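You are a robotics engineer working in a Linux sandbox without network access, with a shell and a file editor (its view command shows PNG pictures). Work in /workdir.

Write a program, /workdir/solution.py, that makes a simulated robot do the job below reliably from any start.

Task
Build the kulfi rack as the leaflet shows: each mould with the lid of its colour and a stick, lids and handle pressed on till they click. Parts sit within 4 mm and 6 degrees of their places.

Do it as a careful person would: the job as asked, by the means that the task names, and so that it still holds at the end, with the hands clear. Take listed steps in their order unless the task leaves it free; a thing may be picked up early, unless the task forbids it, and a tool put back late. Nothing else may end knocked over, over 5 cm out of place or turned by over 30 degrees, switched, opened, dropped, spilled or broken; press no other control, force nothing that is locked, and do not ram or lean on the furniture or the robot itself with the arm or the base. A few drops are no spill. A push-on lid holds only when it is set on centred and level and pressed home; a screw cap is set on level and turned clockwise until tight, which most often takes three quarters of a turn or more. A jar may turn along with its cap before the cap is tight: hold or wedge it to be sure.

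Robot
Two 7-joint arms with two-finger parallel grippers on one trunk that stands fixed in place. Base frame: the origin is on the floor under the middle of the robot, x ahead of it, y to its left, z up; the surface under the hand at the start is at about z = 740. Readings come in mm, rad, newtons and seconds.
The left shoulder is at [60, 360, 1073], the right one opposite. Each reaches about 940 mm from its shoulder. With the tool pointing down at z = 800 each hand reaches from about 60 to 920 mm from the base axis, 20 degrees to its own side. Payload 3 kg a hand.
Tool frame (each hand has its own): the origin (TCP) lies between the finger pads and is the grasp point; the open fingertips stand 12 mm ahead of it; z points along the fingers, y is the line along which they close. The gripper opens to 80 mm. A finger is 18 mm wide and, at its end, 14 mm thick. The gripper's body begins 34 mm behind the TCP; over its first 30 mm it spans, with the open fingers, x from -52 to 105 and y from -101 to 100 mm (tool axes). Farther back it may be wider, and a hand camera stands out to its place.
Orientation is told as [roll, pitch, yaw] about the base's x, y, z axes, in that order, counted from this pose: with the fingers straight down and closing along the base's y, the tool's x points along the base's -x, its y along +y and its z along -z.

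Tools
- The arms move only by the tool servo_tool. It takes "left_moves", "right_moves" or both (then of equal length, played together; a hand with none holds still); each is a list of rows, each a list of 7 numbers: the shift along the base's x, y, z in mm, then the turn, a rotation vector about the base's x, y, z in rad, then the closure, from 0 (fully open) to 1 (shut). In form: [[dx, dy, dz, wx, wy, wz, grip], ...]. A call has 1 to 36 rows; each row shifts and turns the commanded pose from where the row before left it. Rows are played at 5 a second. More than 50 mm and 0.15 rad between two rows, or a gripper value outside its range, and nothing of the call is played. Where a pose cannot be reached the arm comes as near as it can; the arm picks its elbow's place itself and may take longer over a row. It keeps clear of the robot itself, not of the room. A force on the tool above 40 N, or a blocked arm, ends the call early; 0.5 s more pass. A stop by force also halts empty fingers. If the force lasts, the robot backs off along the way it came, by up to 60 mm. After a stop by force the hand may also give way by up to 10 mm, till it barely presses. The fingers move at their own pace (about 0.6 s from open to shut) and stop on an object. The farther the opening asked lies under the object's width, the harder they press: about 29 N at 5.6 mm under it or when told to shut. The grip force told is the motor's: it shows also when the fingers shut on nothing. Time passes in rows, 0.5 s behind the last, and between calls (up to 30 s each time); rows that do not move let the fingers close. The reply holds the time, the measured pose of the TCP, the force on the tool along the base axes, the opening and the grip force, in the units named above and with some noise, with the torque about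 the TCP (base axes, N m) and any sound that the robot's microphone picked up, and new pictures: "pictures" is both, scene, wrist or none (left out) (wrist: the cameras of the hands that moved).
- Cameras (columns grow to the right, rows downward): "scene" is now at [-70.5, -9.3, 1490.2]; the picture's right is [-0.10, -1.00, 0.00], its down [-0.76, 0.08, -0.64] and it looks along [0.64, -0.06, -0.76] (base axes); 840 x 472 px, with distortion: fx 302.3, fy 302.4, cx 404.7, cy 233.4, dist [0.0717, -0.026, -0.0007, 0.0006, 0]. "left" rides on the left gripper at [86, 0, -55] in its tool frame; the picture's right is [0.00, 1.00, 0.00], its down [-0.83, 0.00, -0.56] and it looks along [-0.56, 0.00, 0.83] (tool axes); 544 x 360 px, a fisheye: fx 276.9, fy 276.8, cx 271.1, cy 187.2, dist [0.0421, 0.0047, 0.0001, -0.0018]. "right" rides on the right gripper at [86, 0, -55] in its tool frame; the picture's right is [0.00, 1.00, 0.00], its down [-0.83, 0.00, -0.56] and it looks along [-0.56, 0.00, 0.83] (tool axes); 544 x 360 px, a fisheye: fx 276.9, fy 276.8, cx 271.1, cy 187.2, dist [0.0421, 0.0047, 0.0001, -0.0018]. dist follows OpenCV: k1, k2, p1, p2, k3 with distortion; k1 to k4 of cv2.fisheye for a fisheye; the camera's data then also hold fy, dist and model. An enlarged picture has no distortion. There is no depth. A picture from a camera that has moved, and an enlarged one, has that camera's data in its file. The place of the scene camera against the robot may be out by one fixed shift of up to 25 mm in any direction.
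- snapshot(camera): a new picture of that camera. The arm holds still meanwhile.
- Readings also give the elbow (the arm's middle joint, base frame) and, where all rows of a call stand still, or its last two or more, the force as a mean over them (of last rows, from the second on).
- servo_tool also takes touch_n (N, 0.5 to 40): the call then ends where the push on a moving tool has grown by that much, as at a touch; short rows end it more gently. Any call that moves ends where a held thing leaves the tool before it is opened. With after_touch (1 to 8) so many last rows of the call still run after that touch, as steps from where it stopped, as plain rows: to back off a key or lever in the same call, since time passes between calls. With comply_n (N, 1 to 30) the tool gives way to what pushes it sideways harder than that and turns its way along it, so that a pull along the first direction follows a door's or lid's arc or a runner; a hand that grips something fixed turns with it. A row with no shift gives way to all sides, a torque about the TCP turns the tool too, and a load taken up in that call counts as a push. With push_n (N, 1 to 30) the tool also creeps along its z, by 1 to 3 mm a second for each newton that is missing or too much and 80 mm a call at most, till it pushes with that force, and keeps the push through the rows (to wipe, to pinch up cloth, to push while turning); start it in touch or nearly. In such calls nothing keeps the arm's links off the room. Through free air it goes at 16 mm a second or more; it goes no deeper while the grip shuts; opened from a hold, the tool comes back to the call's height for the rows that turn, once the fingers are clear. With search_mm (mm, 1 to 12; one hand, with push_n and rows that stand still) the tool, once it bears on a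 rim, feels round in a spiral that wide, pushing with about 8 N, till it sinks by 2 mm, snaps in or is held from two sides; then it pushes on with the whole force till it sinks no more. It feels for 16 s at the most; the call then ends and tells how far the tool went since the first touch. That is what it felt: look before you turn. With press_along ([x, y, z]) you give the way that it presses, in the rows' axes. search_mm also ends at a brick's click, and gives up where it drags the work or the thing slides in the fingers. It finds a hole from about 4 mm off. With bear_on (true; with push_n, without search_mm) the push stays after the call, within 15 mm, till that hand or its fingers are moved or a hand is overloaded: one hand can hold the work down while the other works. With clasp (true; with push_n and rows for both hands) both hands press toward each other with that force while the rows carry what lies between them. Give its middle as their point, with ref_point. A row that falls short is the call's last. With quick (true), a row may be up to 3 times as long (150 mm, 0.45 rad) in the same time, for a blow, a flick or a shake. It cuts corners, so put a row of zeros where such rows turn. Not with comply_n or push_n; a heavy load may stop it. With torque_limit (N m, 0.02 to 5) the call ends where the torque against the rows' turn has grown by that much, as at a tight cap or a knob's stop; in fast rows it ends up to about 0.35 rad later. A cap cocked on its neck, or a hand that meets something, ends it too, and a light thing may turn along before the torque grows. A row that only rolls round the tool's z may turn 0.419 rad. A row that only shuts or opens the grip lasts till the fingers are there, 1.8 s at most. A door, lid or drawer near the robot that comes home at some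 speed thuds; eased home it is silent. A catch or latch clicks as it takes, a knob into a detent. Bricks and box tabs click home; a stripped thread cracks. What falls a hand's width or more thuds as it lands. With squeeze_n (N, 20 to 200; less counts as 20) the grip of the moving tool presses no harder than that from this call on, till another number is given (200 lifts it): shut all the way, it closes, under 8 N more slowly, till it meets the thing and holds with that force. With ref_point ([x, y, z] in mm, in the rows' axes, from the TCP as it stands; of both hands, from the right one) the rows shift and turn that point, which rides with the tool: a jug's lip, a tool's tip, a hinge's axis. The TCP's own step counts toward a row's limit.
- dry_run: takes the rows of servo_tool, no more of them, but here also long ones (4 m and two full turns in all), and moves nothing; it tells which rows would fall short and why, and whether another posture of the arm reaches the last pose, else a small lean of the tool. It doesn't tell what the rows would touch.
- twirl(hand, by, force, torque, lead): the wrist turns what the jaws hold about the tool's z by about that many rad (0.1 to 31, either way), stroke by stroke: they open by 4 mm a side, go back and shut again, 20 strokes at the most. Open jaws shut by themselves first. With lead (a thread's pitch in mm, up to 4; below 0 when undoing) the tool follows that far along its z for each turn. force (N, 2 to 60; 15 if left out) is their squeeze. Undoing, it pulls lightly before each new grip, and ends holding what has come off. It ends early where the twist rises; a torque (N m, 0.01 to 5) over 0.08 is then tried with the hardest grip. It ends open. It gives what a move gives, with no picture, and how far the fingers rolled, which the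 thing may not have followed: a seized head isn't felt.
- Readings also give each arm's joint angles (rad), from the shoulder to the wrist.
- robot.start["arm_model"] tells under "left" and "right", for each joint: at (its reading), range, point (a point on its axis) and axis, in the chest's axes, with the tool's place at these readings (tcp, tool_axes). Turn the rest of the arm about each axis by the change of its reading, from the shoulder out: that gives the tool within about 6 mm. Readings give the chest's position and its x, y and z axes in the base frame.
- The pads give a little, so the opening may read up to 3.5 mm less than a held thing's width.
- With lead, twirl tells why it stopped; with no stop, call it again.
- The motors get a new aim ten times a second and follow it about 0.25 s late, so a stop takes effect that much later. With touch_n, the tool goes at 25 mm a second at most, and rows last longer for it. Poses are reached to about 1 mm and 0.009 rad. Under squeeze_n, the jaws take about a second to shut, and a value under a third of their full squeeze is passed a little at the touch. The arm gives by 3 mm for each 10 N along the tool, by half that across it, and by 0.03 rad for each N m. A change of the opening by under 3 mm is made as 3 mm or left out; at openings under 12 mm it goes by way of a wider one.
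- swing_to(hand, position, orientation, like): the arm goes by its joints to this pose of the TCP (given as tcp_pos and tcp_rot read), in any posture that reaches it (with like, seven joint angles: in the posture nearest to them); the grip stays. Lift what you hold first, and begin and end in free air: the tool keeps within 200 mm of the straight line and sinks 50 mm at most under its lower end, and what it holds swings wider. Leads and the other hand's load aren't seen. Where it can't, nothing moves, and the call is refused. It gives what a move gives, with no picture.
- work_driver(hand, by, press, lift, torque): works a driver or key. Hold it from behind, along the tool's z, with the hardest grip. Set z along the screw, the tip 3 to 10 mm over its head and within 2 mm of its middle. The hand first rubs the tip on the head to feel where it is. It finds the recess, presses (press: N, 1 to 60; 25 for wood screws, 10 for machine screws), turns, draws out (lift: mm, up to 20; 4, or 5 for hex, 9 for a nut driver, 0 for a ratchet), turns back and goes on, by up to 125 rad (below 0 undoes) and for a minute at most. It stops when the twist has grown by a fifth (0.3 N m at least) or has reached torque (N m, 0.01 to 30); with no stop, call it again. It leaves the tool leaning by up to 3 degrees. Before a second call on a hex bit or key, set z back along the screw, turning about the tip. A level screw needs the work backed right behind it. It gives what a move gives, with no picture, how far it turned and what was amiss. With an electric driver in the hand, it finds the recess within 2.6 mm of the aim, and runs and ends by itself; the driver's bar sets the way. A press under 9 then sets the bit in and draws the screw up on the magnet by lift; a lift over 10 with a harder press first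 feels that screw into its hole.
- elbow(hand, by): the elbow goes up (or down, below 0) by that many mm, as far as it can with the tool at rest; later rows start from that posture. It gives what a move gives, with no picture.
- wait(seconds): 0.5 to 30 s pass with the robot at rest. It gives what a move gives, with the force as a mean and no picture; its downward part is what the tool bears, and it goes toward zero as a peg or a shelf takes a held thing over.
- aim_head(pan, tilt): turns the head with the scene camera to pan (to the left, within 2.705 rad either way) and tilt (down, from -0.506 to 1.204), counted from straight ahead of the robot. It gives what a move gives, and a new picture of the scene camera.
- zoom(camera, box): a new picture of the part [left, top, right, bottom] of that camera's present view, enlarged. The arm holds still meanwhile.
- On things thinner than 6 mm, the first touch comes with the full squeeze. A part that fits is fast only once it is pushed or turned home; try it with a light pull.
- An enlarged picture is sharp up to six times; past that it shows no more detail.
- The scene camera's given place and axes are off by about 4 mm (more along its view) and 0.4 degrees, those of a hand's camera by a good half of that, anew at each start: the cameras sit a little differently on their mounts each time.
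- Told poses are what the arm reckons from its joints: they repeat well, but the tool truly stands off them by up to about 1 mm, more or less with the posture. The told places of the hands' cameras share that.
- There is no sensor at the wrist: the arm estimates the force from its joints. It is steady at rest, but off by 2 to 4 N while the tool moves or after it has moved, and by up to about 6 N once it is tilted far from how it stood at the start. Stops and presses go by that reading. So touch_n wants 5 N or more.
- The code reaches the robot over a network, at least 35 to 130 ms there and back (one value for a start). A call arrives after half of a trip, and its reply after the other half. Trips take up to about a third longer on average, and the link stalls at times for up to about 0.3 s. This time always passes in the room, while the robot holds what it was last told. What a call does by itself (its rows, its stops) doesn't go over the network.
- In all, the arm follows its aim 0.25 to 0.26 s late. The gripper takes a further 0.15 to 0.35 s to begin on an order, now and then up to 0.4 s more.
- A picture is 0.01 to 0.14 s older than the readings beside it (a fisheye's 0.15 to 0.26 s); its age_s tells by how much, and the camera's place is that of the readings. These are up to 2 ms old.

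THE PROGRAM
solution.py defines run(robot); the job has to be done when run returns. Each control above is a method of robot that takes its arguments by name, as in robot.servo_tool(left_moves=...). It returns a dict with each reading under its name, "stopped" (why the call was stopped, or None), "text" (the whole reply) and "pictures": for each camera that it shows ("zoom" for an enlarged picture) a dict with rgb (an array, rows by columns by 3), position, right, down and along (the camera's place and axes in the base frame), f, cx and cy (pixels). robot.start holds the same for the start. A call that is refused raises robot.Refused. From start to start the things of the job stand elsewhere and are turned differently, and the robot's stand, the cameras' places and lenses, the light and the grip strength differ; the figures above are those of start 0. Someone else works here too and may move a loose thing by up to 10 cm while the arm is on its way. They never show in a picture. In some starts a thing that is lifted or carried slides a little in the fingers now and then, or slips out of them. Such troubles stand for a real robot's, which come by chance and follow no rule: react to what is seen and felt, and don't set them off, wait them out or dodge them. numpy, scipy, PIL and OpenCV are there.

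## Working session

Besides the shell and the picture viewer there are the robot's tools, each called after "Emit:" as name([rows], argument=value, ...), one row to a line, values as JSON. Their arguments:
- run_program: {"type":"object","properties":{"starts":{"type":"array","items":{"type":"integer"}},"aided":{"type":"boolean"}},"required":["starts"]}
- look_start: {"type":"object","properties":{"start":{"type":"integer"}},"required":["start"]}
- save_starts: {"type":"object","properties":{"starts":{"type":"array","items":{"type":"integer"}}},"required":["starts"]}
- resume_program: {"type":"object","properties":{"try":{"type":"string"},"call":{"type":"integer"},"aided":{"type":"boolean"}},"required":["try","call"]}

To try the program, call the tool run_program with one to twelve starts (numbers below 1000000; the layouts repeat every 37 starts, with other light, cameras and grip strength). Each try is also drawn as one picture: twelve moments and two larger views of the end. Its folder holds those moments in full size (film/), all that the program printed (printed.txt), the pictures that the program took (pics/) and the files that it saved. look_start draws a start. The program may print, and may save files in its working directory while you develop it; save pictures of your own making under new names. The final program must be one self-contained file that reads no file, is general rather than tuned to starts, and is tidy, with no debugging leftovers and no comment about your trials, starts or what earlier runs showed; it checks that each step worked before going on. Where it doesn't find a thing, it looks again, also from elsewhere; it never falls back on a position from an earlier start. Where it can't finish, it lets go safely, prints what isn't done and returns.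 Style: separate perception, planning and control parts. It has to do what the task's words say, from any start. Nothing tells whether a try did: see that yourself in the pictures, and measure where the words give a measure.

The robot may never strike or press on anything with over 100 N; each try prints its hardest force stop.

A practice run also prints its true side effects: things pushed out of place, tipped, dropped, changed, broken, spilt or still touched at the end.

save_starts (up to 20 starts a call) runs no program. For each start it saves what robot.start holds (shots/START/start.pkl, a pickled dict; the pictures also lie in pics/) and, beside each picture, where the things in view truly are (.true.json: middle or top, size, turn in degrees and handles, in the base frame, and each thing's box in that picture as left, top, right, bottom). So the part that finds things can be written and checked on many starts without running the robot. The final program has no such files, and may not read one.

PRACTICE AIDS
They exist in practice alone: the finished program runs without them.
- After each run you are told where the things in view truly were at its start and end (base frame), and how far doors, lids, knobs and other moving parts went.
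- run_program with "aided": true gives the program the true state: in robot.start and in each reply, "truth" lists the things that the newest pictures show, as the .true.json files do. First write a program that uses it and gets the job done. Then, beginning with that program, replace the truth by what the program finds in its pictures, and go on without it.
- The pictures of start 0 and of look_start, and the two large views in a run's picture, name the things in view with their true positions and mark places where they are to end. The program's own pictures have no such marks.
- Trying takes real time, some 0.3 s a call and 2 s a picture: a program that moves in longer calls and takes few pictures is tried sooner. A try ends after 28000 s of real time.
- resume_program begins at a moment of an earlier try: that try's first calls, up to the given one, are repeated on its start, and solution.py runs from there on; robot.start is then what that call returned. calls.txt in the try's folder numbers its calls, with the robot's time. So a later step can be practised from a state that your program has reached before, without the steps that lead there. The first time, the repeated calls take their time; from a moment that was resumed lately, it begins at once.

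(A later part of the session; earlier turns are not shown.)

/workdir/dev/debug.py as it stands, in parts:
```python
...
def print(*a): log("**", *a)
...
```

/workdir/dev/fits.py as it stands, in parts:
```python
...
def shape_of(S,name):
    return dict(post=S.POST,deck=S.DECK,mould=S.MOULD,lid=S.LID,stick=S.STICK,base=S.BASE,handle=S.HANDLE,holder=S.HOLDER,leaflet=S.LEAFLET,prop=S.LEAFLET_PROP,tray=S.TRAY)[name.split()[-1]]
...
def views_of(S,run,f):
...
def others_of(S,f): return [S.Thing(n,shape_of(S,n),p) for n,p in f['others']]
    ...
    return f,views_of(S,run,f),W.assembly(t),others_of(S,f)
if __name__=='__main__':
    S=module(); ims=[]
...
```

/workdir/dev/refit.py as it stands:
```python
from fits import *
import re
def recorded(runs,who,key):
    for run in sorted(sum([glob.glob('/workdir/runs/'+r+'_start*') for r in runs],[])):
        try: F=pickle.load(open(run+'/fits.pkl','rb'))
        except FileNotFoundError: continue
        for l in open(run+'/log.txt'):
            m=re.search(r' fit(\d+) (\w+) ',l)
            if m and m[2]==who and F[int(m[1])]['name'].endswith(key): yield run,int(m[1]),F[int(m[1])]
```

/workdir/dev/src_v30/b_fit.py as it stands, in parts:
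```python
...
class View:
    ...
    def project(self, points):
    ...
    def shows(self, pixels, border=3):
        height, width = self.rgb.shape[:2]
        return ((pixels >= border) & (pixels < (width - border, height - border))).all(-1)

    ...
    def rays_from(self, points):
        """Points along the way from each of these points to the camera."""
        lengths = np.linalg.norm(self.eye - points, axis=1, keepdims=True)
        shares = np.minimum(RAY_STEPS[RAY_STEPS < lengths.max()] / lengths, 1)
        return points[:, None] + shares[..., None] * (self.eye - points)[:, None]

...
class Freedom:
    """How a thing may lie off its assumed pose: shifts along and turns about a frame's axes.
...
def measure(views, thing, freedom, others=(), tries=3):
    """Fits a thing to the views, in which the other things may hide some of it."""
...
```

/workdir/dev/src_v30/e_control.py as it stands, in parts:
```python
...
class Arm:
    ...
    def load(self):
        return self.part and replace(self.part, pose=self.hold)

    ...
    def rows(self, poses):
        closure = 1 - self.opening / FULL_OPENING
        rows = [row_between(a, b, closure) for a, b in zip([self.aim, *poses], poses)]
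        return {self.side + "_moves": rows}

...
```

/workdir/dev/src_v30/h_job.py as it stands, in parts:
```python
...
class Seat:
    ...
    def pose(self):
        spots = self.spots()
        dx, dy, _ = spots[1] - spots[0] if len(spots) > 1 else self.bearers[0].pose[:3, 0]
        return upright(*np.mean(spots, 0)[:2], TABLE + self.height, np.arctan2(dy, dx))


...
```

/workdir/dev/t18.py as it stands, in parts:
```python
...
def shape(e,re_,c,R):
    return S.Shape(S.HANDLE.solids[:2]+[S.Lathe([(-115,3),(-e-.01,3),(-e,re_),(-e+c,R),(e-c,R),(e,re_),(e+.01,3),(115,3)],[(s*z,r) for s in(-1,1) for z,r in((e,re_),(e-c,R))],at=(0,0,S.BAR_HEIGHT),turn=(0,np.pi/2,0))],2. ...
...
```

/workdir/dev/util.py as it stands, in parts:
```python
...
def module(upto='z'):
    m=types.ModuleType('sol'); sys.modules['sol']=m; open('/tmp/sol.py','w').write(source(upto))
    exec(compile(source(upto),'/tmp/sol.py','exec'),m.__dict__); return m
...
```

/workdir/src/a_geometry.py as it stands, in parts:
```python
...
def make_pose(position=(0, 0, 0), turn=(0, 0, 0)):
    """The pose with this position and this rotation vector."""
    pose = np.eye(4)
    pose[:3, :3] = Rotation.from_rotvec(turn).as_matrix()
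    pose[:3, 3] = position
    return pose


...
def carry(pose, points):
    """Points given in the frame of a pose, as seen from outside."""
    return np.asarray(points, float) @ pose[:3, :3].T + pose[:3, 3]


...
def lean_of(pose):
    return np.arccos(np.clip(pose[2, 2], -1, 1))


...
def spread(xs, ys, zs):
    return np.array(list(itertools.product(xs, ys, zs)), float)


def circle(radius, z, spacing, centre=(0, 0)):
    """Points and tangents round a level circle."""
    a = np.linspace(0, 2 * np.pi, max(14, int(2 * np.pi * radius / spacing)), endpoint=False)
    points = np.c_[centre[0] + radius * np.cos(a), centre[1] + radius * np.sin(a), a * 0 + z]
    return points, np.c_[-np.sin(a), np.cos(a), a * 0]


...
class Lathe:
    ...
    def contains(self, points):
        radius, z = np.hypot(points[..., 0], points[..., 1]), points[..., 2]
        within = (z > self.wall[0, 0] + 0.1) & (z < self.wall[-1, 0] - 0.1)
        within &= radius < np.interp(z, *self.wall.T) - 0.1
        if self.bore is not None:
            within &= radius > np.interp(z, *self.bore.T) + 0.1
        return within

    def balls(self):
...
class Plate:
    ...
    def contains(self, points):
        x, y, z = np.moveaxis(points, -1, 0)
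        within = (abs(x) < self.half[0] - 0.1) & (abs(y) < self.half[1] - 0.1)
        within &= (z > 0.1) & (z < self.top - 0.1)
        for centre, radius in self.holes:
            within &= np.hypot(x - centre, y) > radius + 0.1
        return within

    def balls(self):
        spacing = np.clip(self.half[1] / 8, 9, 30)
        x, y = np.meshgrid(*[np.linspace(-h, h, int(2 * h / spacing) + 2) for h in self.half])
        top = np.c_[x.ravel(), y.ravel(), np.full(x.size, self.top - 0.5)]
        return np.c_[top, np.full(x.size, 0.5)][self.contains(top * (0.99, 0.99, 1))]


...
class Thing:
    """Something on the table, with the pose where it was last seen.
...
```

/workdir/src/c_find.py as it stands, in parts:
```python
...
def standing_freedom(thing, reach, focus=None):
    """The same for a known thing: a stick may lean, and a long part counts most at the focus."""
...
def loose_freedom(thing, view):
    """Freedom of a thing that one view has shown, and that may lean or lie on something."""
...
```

```bash
cd /workdir/runs && grep -nE "STEP|\*\*|fit.* (sight|inspect|confirm|sees_in_place)" 030_start3/log.txt | sed 's/  */ /g' | cut -c1-150 | sed -n 14,90p; ls 030_start3 030_start3/film
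```

```text
139: 168 fit107 sight post q0.84 d [0.6 0.2 0.1] lean 0.1 dyaw -0.0 ERR [0.9 0.4 0.2] tilt 0
150: 189 fit110 sight base q0.73 d [ 0.4 -0.3 -0.2] lean 0.3 dyaw -0.1 ERR [ 0.3 -1.1 0.2] tilt 0
157: 200 fit111 sees_in_place post q0.89 d [ 0.4 -0.2 0.4] lean 0.1 dyaw 0.0 ERR [ 0.1 -0.1 0.4] tilt 0
158: 200 STEP right post r-21:19 [ 453.7 -309. 782.1]
160: 212 fit112 sight post q0.85 d [0.8 0.5 0.1] lean 0.1 dyaw -0.0 ERR [0.6 0.9 0.1] tilt 0
166: 220 ** right post: the post slipped out of the fingers
168: 221 ** locate post [ 454.4 -308.8 830.2]
185: 236 fit126 inspect post q0.33 d [ 2.1 -10.7 -0. ] lean 0.1 dyaw 0.0 ERR [ 0.5 -12.5 0.1] tilt 11
187: 240 ** untwist right [ 88.5 -66.5 -77.1 140.4 -65.5 79.9 -110.7]
193: 256 fit127 confirm post q0.29 d [-0.1 -0.1 0. ] lean 0.1 dyaw 0.0 ERR [ 0.4 -12.6 0.2] tilt 11
194: 256 fit128 confirm post q0.33 d [ 0.7 -6.4 12. ] lean 3.1 dyaw 0.5 ERR [ 1.3 -18.9 12.2] tilt 11
196: 260 fit129 inspect post q0.31 d [ 2.1 -8.6 0. ] lean 0.0 dyaw 0.0 ERR [ 0.5 -10.4 0. ] tilt 11
198: 265 fit130 confirm post q0.31 d [ 0.2 -1.9 0. ] lean 0.0 dyaw -0.0 ERR [ 0.6 -12.4 0. ] tilt 11
199: 265 fit131 confirm post q0.38 d [ -1.7 6.4 -19.5] lean 0.8 dyaw -0.9 ERR [ -1.3 -4. -19.5] tilt 11
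212: 273 fit142 inspect post q0.30 d [ -2.8 -12.4 -0. ] lean 0.1 dyaw -0.0 ERR [ 1.4 -12.3 0.1] tilt 11
214: 277 fit143 confirm post q0.26 d [ 0. -0.2 0. ] lean 0.1 dyaw 0.0 ERR [ 1.5 -12.4 0.1] tilt 11
215: 277 fit144 confirm post q0.31 d [ 2.3 -7.4 15. ] lean 2.4 dyaw -3.3 ERR [ 3.8 -19.7 15.1] tilt 11
217: 282 fit145 inspect post q0.32 d [ -2.5 -12.1 -0. ] lean 0.0 dyaw 0.0 ERR [ 1.6 -12. -0. ] tilt 11
219: 286 fit146 confirm post q0.30 d [-1. -0.6 0. ] lean 0.0 dyaw 0.0 ERR [ 0.6 -12.6 -0. ] tilt 11
220: 286 fit147 confirm post q0.41 d [ -2.5 8. -18.2] lean 0.9 dyaw -0.1 ERR [ -0.9 -3.9 -18.2] tilt 11
238: 309 fit161 inspect post q0.29 d [12.3 17.3 0. ] lean 90.0 dyaw -9.8 ERR [ 17.2 8.5 -33.1] tilt 11
240: 313 fit162 confirm post q0.22 d [ 1.8 -2.4 -0. ] lean 90.0 dyaw 5.7 ERR [ 19. 6.2 -33.1] tilt 11
241: 313 fit163 confirm post q0.25 d [ 2. -0.5 0.3] lean 73.9 dyaw -1.4 ERR [ 19.3 8. -32.8] tilt 11
243: 318 fit164 inspect post q0.28 d [16. 15.7 -0. ] lean 90.0 dyaw 5.6 ERR [ 16.9 9.9 -33.1] tilt 11
245: 322 fit165 confirm post q0.21 d [ 0.1 -0.9 0. ] lean 90.0 dyaw 4.5 ERR [ 17. 9. -33.1] tilt 11
246: 322 fit166 confirm post q0.23 d [ 0.7 -0.9 1.9] lean 91.3 dyaw 161.6 ERR [ 17.7 9. -31.2] tilt 11
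263: 342 fit180 inspect post q0.31 d [ 2. 1.1 -0. ] lean 0.1 dyaw -0.0 ERR [-1.9 -1.2 0.1] tilt 11
265: 346 fit181 confirm post q0.38 d [5.3 1.4 0. ] lean 0.1 dyaw -0.0 ERR [3.4 0.3 0.1] tilt 11
266: 346 fit182 confirm post q0.34 d [-0.5 2.8 -6.5] lean 1.1 dyaw -0.1 ERR [-2.4 1.7 -6.4] tilt 11
268: 354 fit183 inspect post q0.17 d [ 6.2 -14.7 -0. ] lean 90.0 dyaw 8.1 ERR [ 47.9 -14. -35.1] tilt 0
283: 363 fit197 inspect post q0.32 d [ 0.8 13.3 -0. ] lean 90.0 dyaw -12.7 ERR [ 23.2 -2.2 -33.1] tilt 11
285: 368 fit198 confirm post q0.22 d [-0.4 -0.2 -0. ] lean 90.0 dyaw -1.9 ERR [ 22.9 -2.4 -33.1] tilt 11
286: 368 fit199 confirm post q0.22 d [-2.5 4.9 -8.5] lean 92.7 dyaw 176.9 ERR [ 20.7 2.7 -41.6] tilt 11
288: 372 fit200 inspect post q0.35 d [ 0.6 13.3 0. ] lean 90.0 dyaw -19.8 ERR [ 25.5 -3.2 -33.1] tilt 11
290: 376 fit201 confirm post q0.21 d [ 0.3 -0. -0. ] lean 90.0 dyaw -5.2 ERR [ 25.8 -3.3 -33.1] tilt 11
291: 376 fit202 confirm post q0.23 d [ 1.1 1.2 -1.3] lean 90.9 dyaw 37.3 ERR [ 26.6 -2. -34.4] tilt 11
305: 386 fit215 inspect post q0.20 d [-8.9 11.3 -0. ] lean 90.0 dyaw -4.0 ERR [ 33.2 12.2 -35.1] tilt 0
307: 391 fit216 inspect post q0.35 d [ 2.4 -8.3 -0. ] lean 0.1 dyaw -0.0 ERR [ 0.4 -10.5 0. ] tilt 11
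309: 395 fit217 confirm post q0.28 d [ 0.3 -2. 0. ] lean 0.1 dyaw 0.0 ERR [ 0.7 -12.5 0. ] tilt 11
310: 395 fit218 confirm post q0.38 d [ -2.7 8.7 -19.3] lean 7.6 dyaw -4.0 ERR [ -2.3 -1.9 -19.4] tilt 11
326: 404 fit232 inspect post q0.37 d [-4.2 -8. 0. ] lean 90.0 dyaw 16.3 ERR [-13.6 -1.1 -33.1] tilt 11
328: 409 fit233 confirm post q0.24 d [-3.8 1. 0. ] lean 90.0 dyaw -2.6 ERR [-17.4 -0.1 -33.1] tilt 11
329: 409 fit234 confirm post q0.28 d [ 0.8 5. -1.2] lean 91.3 dyaw 0.7 ERR [-12.8 3.9 -34.3] tilt 11
331: 414 fit235 inspect post q0.33 d [-0.7 0.2 0. ] lean 0.1 dyaw -0.0 ERR [-2.3 -1.4 0.1] tilt 11
333: 418 fit236 confirm post q0.32 d [-0. 2.8 0. ] lean 0.1 dyaw -0.0 ERR [-2.4 1.3 0.2] tilt 11
334: 418 fit237 confirm post q0.36 d [-0.2 2.9 -9.5] lean 2.4 dyaw -2.1 ERR [-2.5 1.4 -9.3] tilt 11
350: 428 fit251 inspect post q0.29 d [-11. -4.8 -0. ] lean 0.1 dyaw 0.0 ERR [ -3. -12.2 0.1] tilt 11
352: 432 fit252 confirm post q0.23 d [-0.1 -0.4 -0. ] lean 0.1 dyaw -0.0 ERR [ -3. -12.6 0.1] tilt 11
353: 432 fit253 confirm post q0.43 d [ 0.1 11.3 -25.2] lean 2.0 dyaw -2.4 ERR [ -2.9 -1. -25.1] tilt 11
355: 437 fit254 inspect post q0.27 d [-10.8 -3.2 -0. ] lean 0.0 dyaw 0.0 ERR [ -2.7 -10.8 0. ] tilt 11
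357: 441 fit255 confirm post q0.23 d [-0.7 -1.5 -0. ] lean 0.0 dyaw 0.0 ERR [ -3.4 -12.3 -0. ] tilt 11
358: 441 fit256 confirm post q0.50 d [ -1. 9.7 -23.5] lean 5.2 dyaw -5.5 ERR [ -3.7 -1. -23.5] tilt 11
374: 452 fit270 inspect post q0.29 d [-7.6 16. 0. ] lean 90.0 dyaw 8.7 ERR [ -6.4 32.5 -33.1] tilt 11
376: 456 fit271 confirm post q0.24 d [ 1.3 1.2 -0. ] lean 90.0 dyaw -3.7 ERR [ -5. 33.6 -33.1] tilt 11
377: 456 fit272 confirm post q0.43 d [ 0.6 4.8 -4.7] lean 87.7 dyaw 136.1 ERR [ -5.8 37.3 -37.8] tilt 11
379: 462 fit273 inspect post q0.34 d [-8.6 15.1 -0. ] lean 90.0 dyaw -4.3 ERR [ -2.8 46. -33.1] tilt 11
381: 466 fit274 confirm post q0.26 d [ 0.6 1.6 -0. ] lean 90.0 dyaw -4.7 ERR [ -2.2 47.6 -33.1] tilt 11
382: 466 fit275 confirm post q0.42 d [ 0.2 2.3 -4.1] lean 87.4 dyaw -171.9 ERR [ -2.6 48.3 -37.2] tilt 11
398: 474 fit289 inspect post q0.36 d [ -1.3 -15.7 0. ] lean 0.0 dyaw -0.0 ERR [ 9.6 53.3 0. ] tilt 11
400: 479 fit290 confirm post q0.28 d [0.5 0.1 0. ] lean 0.0 dyaw -0.0 ERR [10.1 53.4 0. ] tilt 11
401: 479 fit291 confirm post q0.35 d [-0.7 -4.5 11.5] lean 0.7 dyaw 0.4 ERR [ 8.9 48.8 11.5] tilt 11
403: 483 fit292 inspect post q0.37 d [ -0.6 -10.5 -0. ] lean 0.0 dyaw 0.0 ERR [ 21.5 187.4 -0. ] tilt 11
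405: 487 fit293 confirm post q0.31 d [0.4 5. 0. ] lean 0.0 dyaw 0.0 ERR [ 21.8 192.4 -0. ] tilt 11
406: 487 fit294 confirm post q0.35 d [ 0.3 4. -8.4] lean 0.3 dyaw 0.4 ERR [ 21.8 191.4 -8.5] tilt 11
422: 498 fit308 inspect post q0.26 d [-11.4 9.6 -0. ] lean 90.0 dyaw 173.1 ERR [330.7 -75.1 -33.1] tilt 11
424: 502 fit309 confirm post q0.26 d [ 0.3 0.2 -0. ] lean 90.0 dyaw 0.3 ERR [331. -74.9 -33.1] tilt 11
425: 502 fit310 confirm post q0.27 d [ 3.9 -1.4 -6. ] lean 91.0 dyaw -179.8 ERR [334.6 -76.5 -39.1] tilt 11
428: 512 fit311 inspect post q0.34 d [ -1.8 -11.9 -0. ] lean 0.1 dyaw -0.0 ERR [ 1.2 -12. 0.2] tilt 11
430: 516 fit312 confirm post q0.30 d [ 0.1 -0.7 0. ] lean 0.1 dyaw -0.0 ERR [ 1.3 -12.7 0.2] tilt 11
431: 516 fit313 confirm post q0.42 d [ -2.4 8.4 -20.8] lean 1.1 dyaw 1.5 ERR [ -1.3 -3.6 -20.7] tilt 11
447: 528 fit327 inspect post q0.25 d [16.2 -5.2 0. ] lean 90.0 dyaw -4.1 ERR [-73.8 253.3 -33.1] tilt 11
449: 532 fit328 confirm post q0.22 d [-3. -3. -0.] lean 90.0 dyaw 0.1 ERR [-76.8 250.4 -33.1] tilt 11
450: 532 fit329 confirm post q0.24 d [ 1.3 6.3 -14.7] lean 90.4 dyaw 2.2 ERR [-72.5 259.6 -47.8] tilt 11
452: 536 fit330 inspect post q0.24 d [-17.3 -16.1 0. ] lean 90.0 dyaw -0.6 ERR [-109.3 241.3 -33.1] tilt 11
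454: 541 fit331 confirm post q0.23 d [-0.6 0.7 -0. ] lean 90.0 dyaw 0.0 ERR [-109.9 242. -33.1] tilt 11
455: 541 fit332 confirm post q0.24 d [-0.6 2.4 -5.9] lean 87.6 dyaw 0.8 ERR [-109.9 243.7 -39. ] tilt 11
470: 557 fit344 inspect post q0.37 d [10.9 11.9 0. ] lean 90.0 dyaw 0.6 ERR [341.7 -61.9 -33.1] tilt 11
030_start3:
calls.txt
film
film.png
fits.pkl
joints.pkl
log.txt
pics
printed.txt
solution.py
worlds.pkl

030_start3/film:
00_0s.png
01_46s.png
02_73s.png
03_103s.png
04_144s.png
05_185s.png
06_255s.png
07_331s.png
08_418s.png
09_520s.png
10_647s.png
11_791s.png
```

```bash
cd /workdir/dev && python3 fits.py 030_start3 127 256 181 && echo ok
```

```text
ok
```

View /tmp/m.png

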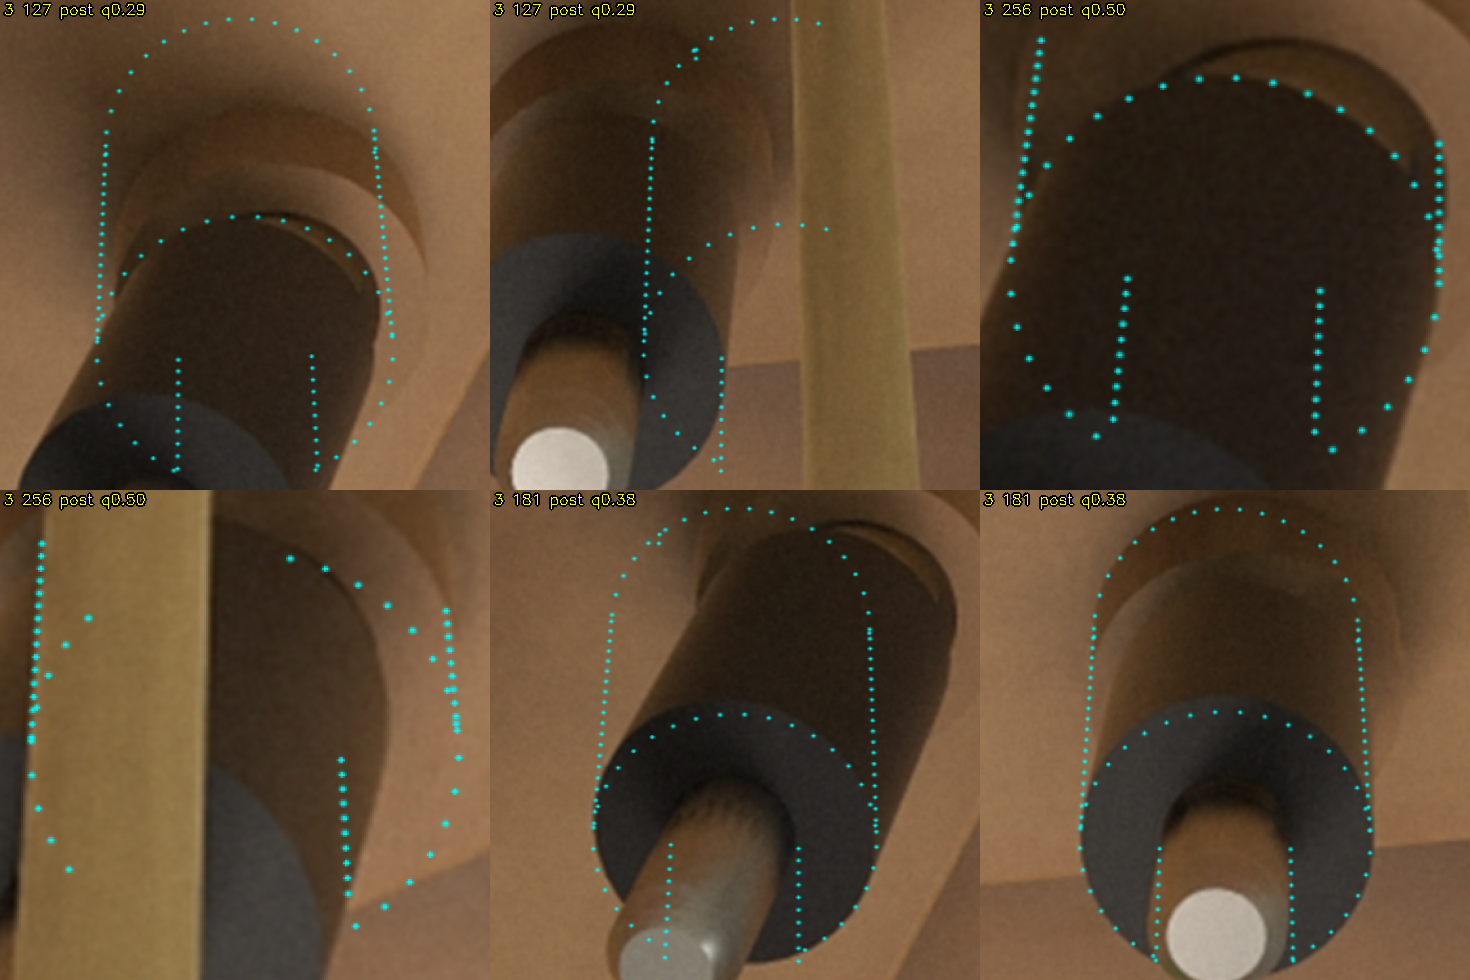

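```bash
cd /workdir/dev && cat util.py | head -70; cat ed.py; cat > t36.py <<'E'
from refit import *
from collections import Counter
C=Counter()
for run,i,f in recorded(['01*','02*','03*'],'confirm',''):
    C[run.split('/')[-1][:3],f['name'].split()[-1],f['truth'] is not None]+=1
print(sorted(C.items()))
E
python3 t36.py
```

```text
import sys, json, glob, types, numpy as np, cv2
sys.path.insert(0,'/workdir')
def source(upto='z'):
    return ''.join(open(f).read() for f in sorted(glob.glob('/workdir/src/*.py')) if f.split('/')[-1][0]<=upto)
def module(upto='z'):
    m=types.ModuleType('sol'); sys.modules['sol']=m; open('/tmp/sol.py','w').write(source(upto))
    exec(compile(source(upto),'/tmp/sol.py','exec'),m.__dict__); return m
def load(p):
    p=p[:-4] if p.endswith('.png') else p
    d=json.load(open(p+'.json')); d={k:(np.array(v) if isinstance(v,list) else v) for k,v in d.items()}
    d['rgb']=cv2.imread(p+'.png')[:,:,::-1].copy(); return d
def draw(S,view,items,k=1,text='',crop=False):
    """items: (thing, others)"""
    im=cv2.resize(view.rgb[:,:,::-1].astype(np.uint8),None,fx=k,fy=k,interpolation=cv2.INTER_CUBIC); allp=[]
    for t,o in items:
        P,n=S.visible_edges(view,t,o)
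        uv=(view.project(S.carry(t.pose,P))+0.5)*k-0.5; allp.append(uv)
        for u in uv: cv2.circle(im,(int(round(u[0]*16)),int(round(u[1]*16))),14,(255,255,0),-1,cv2.LINE_AA,4)
    if crop and len(np.vstack(allp)):
        a=np.vstack(allp); c=(a.min(0)+a.max(0))/2; h=(a.max(0)-a.min(0)).max()/2+15
        im=cv2.getRectSubPix(im,(int(2*h),int(2*h)),tuple(map(float,c)))
    if crop: im=cv2.resize(im,(crop,crop),interpolation=cv2.INTER_AREA)
    cv2.putText(im,text,(3,14),0,0.5,(0,0,0),3); cv2.putText(im,text,(3,14),0,0.5,(0,255,255),1)
    return im
def sheet(ims,cols,out='/tmp/m.png',w=None):
    if w: ims=[cv2.resize(i,(w,int(w*i.shape[0]/i.shape[1])),interpolation=cv2.INTER_AREA) for i in ims]
    h=max(i.shape[0] for i in ims); w=max(i.shape[1] for i in ims); rows=-(-len(ims)//cols)
    M=np.zeros((rows*h,cols*w,3),np.uint8)
    for n,i in enumerate(ims): M[n//cols*h:n//cols*h+i.shape[0],n%cols*w:n%cols*w+i.shape[1]]=i
    cv2.imwrite(out,M)
np.set_printoptions(precision=2,suppress=True,linewidth=170)
def sub(f,a,b):
    s=open(f).read(); assert s.count(a)==1,(f,a,s.count(a)); open(f,'w').write(s.replace(a,b))
A,B,C,D,E,F,G,H=['/workdir/src/'+n+'.py' for n in('a_geometry','b_fit','c_find','d_plan','e_control','f_watch','g_handle','h_job')]
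[(('021', 'base', True), 2), (('021', 'post', True), 2), (('023', 'deck', True), 28), (('023', 'holder', False), 4), (('023', 'mould', True), 4), (('023', 'stick', True), 4), (('024', 'handle', False), 8), (('024', 'lid', True), 2), (('024', 'mould', True), 12), (('024', 'post', True), 2), (('024', 'stick', True), 8), (('025', 'deck', True), 4), (('025', 'handle', False), 70), (('025', 'holder', False), 2), (('025', 'lid', False), 2), (('025', 'lid', True), 10), (('025', 'mould', True), 50), (('025', 'post', True), 96), (('025', 'stick', False), 10), (('025', 'stick', True), 20), (('026', 'lid', True), 2), (('026', 'mould', True), 8), (('026', 'stick', True), 2), (('028', 'lid', True), 4), (('028', 'mould', True), 2), (('028', 'stick', True), 2), (('029', 'holder', False), 2), (('029', 'lid', False), 2), (('029', 'lid', True), 2), (('029', 'stick', True), 4), (('030', 'base', True), 112), (('030', 'deck', False), 2), (('030', 'deck', True), 24), (('030', 'handle', False), 212), (('030', 'holder', False), 2), (('030', 'lid', False), 22), (('030', 'lid', True), 2), (('030', 'mould', True), 146), (('030', 'post', True), 1192), (('030', 'stick', False), 2), (('030', 'stick', True), 18)]
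```

```bash
cd /workdir/dev && cat > t36.py <<'E'
from refit import *
import random
from multiprocessing import Pool
S=module()
MID={"post": 34, "deck": 2.5, "mould": 42.5, "lid": 9.5, "stick": 62.5, "base": 13}
MARKS={'post':(S.spread((-4,4),(-4,4),(26,35,44)),'black'),'mould':(S.circle(15,68,9)[0],''),'lid':(S.circle(17,5,9)[0],''),
 'stick':(S.spread([0],[0],np.linspace(8,117,12)),'straw'),'handle':(np.vstack([S.spread((-36,-12,12,36),[0],[S.BAR_HEIGHT]),S.spread(S.PIN_PLACES,[0],(7,15))]),'red'),
 'deck':(S.spread((-108,-54,0,54,108),(-19,19),[3]),'pale'),'base':(S.spread((-100,0,100),(-30,30),[6]),'pale')}
def colour(views,t,others):
    pts,paint=MARKS[t.name.split()[-1]]; P=S.carry(t.pose,pts); out=[]
    for v in views:
        px=np.rint(v.project(P)).astype(int); seen=v.shows(px); rays=v.rays_from(P)
        for b in [*others,*v.fingers]: seen[seen]=~b.contains(rays[seen]).any(1)
        out+=list(v.paint(paint or t.colour)[px[seen,1],px[seen,0]])
    return np.mean(out) if out else -1
def job(a):
    run,i,f=a; key=f['name'].split()[-1]
    try: vs=views_of(S,run,f)
    except Exception as e: return None
    o=others_of(S,f); t=S.Thing(f['name'],shape_of(S,f['name']),f['before'],f['colour']); rows=[]
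    frs=[S.standing_freedom(t,4),S.loose_freedom(t,vs[0])]
    if t.shape.round and abs(t.pose[2,2])>.7:
        frs.append(S.Freedom(S.make_pose(t.middle),(14,14,0,.45,.45,0),(15,15,3,.4,.4,1e-3)))
    for n,fr in enumerate(frs):
        fit=S.measure(vs,t,fr,o,tries=1 if n==0 else 3); u=S.replace(t,pose=fit.pose); b=u.balls()
        err=np.linalg.norm(S.carry(fit.pose,(0,0,MID[key]))-f['truth']['centre']) if f['truth'] else -1
        low=(b[:,2]-b[:,3]).min()-S.TABLE
        inside=np.any([x.contains(u.points) for x in o],0).mean()
        gap=min([S.cKDTree(x.points).query(u.points)[0].min() for x in o])
        rows.append((fit.quality,err,S.lean_of(fit.pose)/S.DEG,colour(vs,u,o),low,inside,gap,fit.extent))
    return run.split('/')[-1],i,key,f['truth'] and f['truth']['tilt'],np.array(rows)
if __name__=='__main__':
    L=[];last=None
    for run,i,f in recorded(['02[1-9]','03*'],'confirm',''):
        if last==(run,i-1): continue
        last=(run,i)
        if f['name'].split()[-1] in MARKS: L.append((run,i,f))
    random.seed(1); from collections import defaultdict
    by=defaultdict(list)
    for a in L: by[a[0],a[2]['name']].append(a)
    L=[a for v in by.values() for a in (v if len(v)<=14 else v[:6]+v[-2:]+random.sample(v[6:-2],6))]
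    print(len(L),flush=True)
    with Pool(2) as p: R=[r for r in p.map(job,L,4) if r]
    pickle.dump(R,open('/tmp/t36.pkl','wb'))
E
export OMP_NUM_THREADS=1 OPENBLAS_NUM_THREADS=1; time python3 t36.py
```

```text
271
real	2m28.151s
user	4m43.397s
sys	0m5.860s
```

```bash
cd /workdir/dev && cat > t37.py <<'E'
import pickle,numpy as np,sys
R=pickle.load(open('/tmp/t36.pkl','rb'))
for key in sys.argv[1:]:
    print('==',key,' q err lean col low inside gap')
    for run,i,k,tilt,a in R:
        if k!=key: continue
        b=a[np.argmax(a[:,0]-np.r_[0,.06,.06][:len(a)])]; n=np.argmax(a[:,0]-np.r_[0,.06,.06][:len(a)])
        if b[0]<.35 and not 0<=b[1]<5: continue
        print(run.replace('_start','s'),i,'T%s'%tilt,'RLN'[n],'%.2f %.0f %.0f c%.2f %.0f %.2f %.0f'%tuple(b[:7]),'OK' if 0<=b[1]<5 else '')
E
python3 t37.py post mould lid stick | paste - - | column -t -s$'\t'
```

```text
bash: column: command not found
```

```bash
cd /workdir/dev && python3 t37.py post mould lid stick > /tmp/o.txt; grep -c OK /tmp/o.txt; echo "--- OK but odd"; grep OK /tmp/o.txt | awk '{c=substr($8,2)+0; if ($5<0.6 || c<0.6 || $9<-2 || $10>0.03 || $4=="N") print}'; echo "--- ghosts"; grep -v OK /tmp/o.txt
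```

```text
88
--- OK but odd
021s5 182 T0 L 0.60 3 3 c0.40 9 0.18 1 OK
024s2 111 T0 L 0.84 1 0 c0.81 7 0.31 2 OK
025s22 105 T0 R 0.88 0 0 c0.80 8 0.31 2 OK
025s24 140 T26 N 0.76 1 26 c0.92 10 0.16 3 OK
030s12 105 T0 R 0.85 1 0 c0.81 8 0.31 2 OK
030s12 168 T0 R 0.75 2 0 c-1.00 8 1.00 2 OK
030s12 171 T86 L 0.58 4 94 c0.87 12 0.00 2 OK
030s12 212 T85 R 0.57 3 94 c0.92 12 0.00 4 OK
030s2 106 T0 R 0.74 1 0 c0.88 8 0.31 2 OK
030s3 127 T11 N 0.83 1 11 c0.88 9 0.20 2 OK
030s3 130 T11 N 0.82 1 11 c0.81 8 0.24 2 OK
030s3 143 T11 N 0.81 1 11 c0.85 7 0.27 2 OK
030s3 146 T11 N 0.81 1 11 c0.85 8 0.24 2 OK
030s3 181 T11 N 0.79 1 11 c0.87 8 0.27 2 OK
030s3 473 T11 N 0.82 1 11 c0.88 8 0.24 2 OK
030s3 440 T0 R 0.75 2 0 c-1.00 8 1.00 2 OK
030s7 110 T0 R 0.78 1 0 c0.89 8 0.31 2 OK
030s7 122 T0 R 0.86 2 0 c0.89 8 0.31 2 OK
024s17 122 T85 R 0.57 1 85 c0.89 -0 0.00 90 OK
025s19 154 T85 R 0.49 1 85 c0.79 0 0.00 78 OK
025s20 158 T85 L 0.65 2 85 c0.57 -1 0.00 50 OK
025s21 129 T85 L 0.58 2 85 c0.86 -1 0.01 2 OK
025s26 122 T0 R 0.84 0 0 c0.56 -0 0.00 36 OK
026s31 132 T85 R 0.73 1 85 c0.56 0 0.00 20 OK
026s34 143 T0 R 0.85 1 0 c0.32 -0 0.00 99 OK
028s13 115 T0 R 0.87 1 0 c0.32 0 0.00 52 OK
030s2 133 T0 R 0.85 1 0 c0.54 -0 0.00 68 OK
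030s2 140 T85 L 0.59 1 85 c0.40 -1 0.00 4 OK
030s2 159 T85 L 0.71 1 84 c0.57 -1 0.00 16 OK
030s2 168 T85 R 0.49 0 86 c0.71 -0 0.00 109 OK
030s2 176 T85 R 0.52 0 85 c0.68 -0 0.00 108 OK
030s2 179 T85 R 0.24 3 84 c0.64 -1 0.00 109 OK
030s2 187 T85 R 0.59 0 85 c0.70 -0 0.00 109 OK
030s2 195 T85 R 0.57 1 85 c0.86 -0 0.00 64 OK
030s2 205 T85 R 0.58 1 85 c0.86 -0 0.00 59 OK
030s2 153 T85 R 0.63 1 85 c0.54 -0 0.00 3 OK
030s2 233 T85 L 0.59 1 85 c0.62 -1 0.00 81 OK
030s2 262 T8 L 0.85 0 8 c0.58 11 0.04 2 OK
030s5 126 T85 R 0.63 1 85 c0.58 -0 0.00 57 OK
030s5 158 T85 R 0.57 1 85 c1.00 -0 0.00 64 OK
025s25 347 T0 N 0.80 2 1 c1.00 -1 0.00 39 OK
023s6 201 T0 L 0.84 1 0 c-1.00 7 1.00 1 OK
023s6 229 T2 N 0.77 1 2 c0.78 8 0.27 5 OK
024s10 147 T3 R 0.84 1 3 c0.94 7 0.27 3 OK
025s19 228 T2 R 0.80 1 2 c0.88 7 0.27 3 OK
025s22 194 T0 L 0.86 1 0 c0.55 7 0.27 5 OK
026s32 165 T0 R 0.89 1 0 c0.98 7 0.27 4 OK
028s13 185 T3 N 0.83 1 3 c1.00 8 0.27 4 OK
029s35 225 T3 R 0.66 1 2 c0.63 6 0.27 4 OK
030s5 198 T0 R 0.80 1 0 c0.99 7 0.27 3 OK
030s5 229 T1 R 0.83 1 2 c1.00 6 0.27 4 OK
--- ghosts
== post  q err lean col low inside gap
025s24 500 T26 L 0.44 43 90 c0.00 -5 0.38 2 
025s24 421 T26 N 0.52 387 10 c0.06 8 0.27 3 
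025s24 383 T26 R 0.36 328 90 c0.42 -0 0.42 2 
030s3 476 T0 R 0.41 128 90 c1.00 0 0.31 3 
030s3 484 T0 L 0.53 166 9 c0.02 3 0.24 3 
030s3 456 T0 R 0.37 120 90 c-1.00 0 0.40 3 
030s9 125 T0 L 0.37 324 98 c-1.00 -5 0.47 2 
030s9 141 T0 R 0.47 410 0 c0.00 8 0.07 1 
030s9 144 T0 L 0.38 241 91 c0.00 4 0.18 2 
030s9 160 T0 N 0.42 412 28 c0.11 9 0.13 1 
030s9 163 T0 R 0.35 250 90 c0.22 0 0.47 2 
030s9 5710 T0 R 0.53 168 90 c0.00 0 0.33 3 
030s9 2582 T0 N 0.37 389 28 c0.05 28 0.09 2 
030s9 3185 T0 L 0.36 505 86 c0.66 -13 0.00 54 
030s9 4535 T0 R 0.35 407 98 c-1.00 -6 0.49 1 
== mould  q err lean col low inside gap
024s13 123 T85 L 0.50 282 82 c-1.00 12 0.10 2 
024s13 126 T85 R 0.44 254 86 c0.00 0 0.17 3 
025s25 186 T85 R 0.43 1102 85 c0.00 0 0.15 2 
025s25 205 T85 L 0.47 1103 90 c0.00 -1 0.16 4 
025s25 224 T85 L 0.51 1103 92 c0.00 -4 0.14 3 
025s25 297 T85 R 0.43 1151 85 c-1.00 0 0.10 3 
025s25 306 T85 R 0.58 1130 85 c-1.00 0 0.26 2 
025s25 265 T85 L 0.47 1102 90 c0.10 -3 0.16 1 
025s25 255 T85 L 0.41 1103 90 c0.00 -2 0.14 4 
== lid  q err lean col low inside gap
025s20 220 TNone R 0.86 -1 180 c1.00 -0 0.00 100 
025s26 172 T180 L 0.64 8 0 c1.00 8 0.00 4 
029s0 175 TNone R 0.91 -1 180 c1.00 1 0.00 61 
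030s2 301 TNone R 0.37 -1 90 c0.14 0 0.22 3 
030s2 304 TNone L 0.37 -1 93 c0.08 -5 0.24 5 
030s2 369 TNone R 0.36 -1 90 c0.00 -0 0.33 3 
030s2 372 TNone R 0.76 -1 90 c-1.00 0 0.15 4 
030s2 386 TNone R 0.88 -1 0 c1.00 -0 0.00 61 
030s5 403 T29 L 0.83 198 78 c-1.00 2 0.20 3 
== stick  q err lean col low inside gap
024s17 162 T0 L 0.46 12 0 c0.31 -4 0.33 2 
024s5 167 T90 L 0.69 13 90 c0.92 -1 0.00 6 
025s19 215 T90 L 0.49 48 94 c0.85 3 0.27 3 
025s19 218 T0 L 0.50 17 1 c0.36 -9 0.33 3 
025s20 232 TNone R 0.86 -1 1 c1.00 6 0.27 4 
025s20 243 TNone R 0.85 -1 90 c1.00 0 0.00 17 
025s20 256 TNone L 0.42 -1 90 c0.28 5 0.00 3 
025s20 266 TNone R 0.85 -1 90 c1.00 0 0.00 17 
025s20 739 TNone R 0.58 -1 90 c0.10 0 0.13 5 
025s21 212 T90 L 0.53 182 90 c0.00 -4 0.00 39 
025s22 170 T90 L 0.39 163 90 c0.16 22 0.00 18 
029s35 213 T3 L 0.47 13 3 c0.48 19 0.20 3 
030s12 188 T90 R 0.40 31 10 c0.42 -60 0.07 5 
030s12 191 T0 R 0.61 74 90 c0.36 -0 0.87 5 
030s2 405 TNone R 0.72 -1 2 c0.46 7 0.27 4 
```

```bash
cd /workdir/runs && for r in $(ls | cut -d_ -f1 | uniq); do n=$(ls -d ${r}_* | wc -l); inj=$(cat ${r}_*/log.txt 2>/dev/null | grep -c DROPPED); s=$(grep -H "slipped out" ${r}_*/log.txt 2>/dev/null | sed -E 's/.*_start([0-9]+).*the ([a-z ]+) slipped.*/\1:\2/' | awk '{print $1 ($2?"-"$2:"")}' | tr '\n' ' '); echo "$r n=$n inj=$inj $([ $inj = 0 ] && echo $s)"; done | tail -22
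```

```text
010 n=1 inj=0 
011 n=1 inj=0 
012 n=2 inj=0 
013 n=10 inj=0 
014 n=1 inj=0 
015 n=1 inj=0 
016 n=1 inj=0 
017 n=4 inj=0 
018 n=12 inj=0 
019 n=1 inj=0 
020 n=1 inj=0 
021 n=2 inj=0 
022 n=2 inj=0 
023 n=12 inj=0 6:green-mould 6:stick
024 n=12 inj=0 10:stick 13:green-mould 13:green-mould 13:green-mould 17:pink-mould 17:stick 2:post 2:handle 5:green-lid 5:stick
025 n=8 inj=34 
026 n=11 inj=0 24:orange-mould 31:pink-mould 32:stick 34:green-mould 34:purple-mould
027 n=1 inj=0 
028 n=2 inj=0 13:green-mould 13:stick
029 n=2 inj=0 
030 n=6 inj=17 
031 n=1 inj=0 
```

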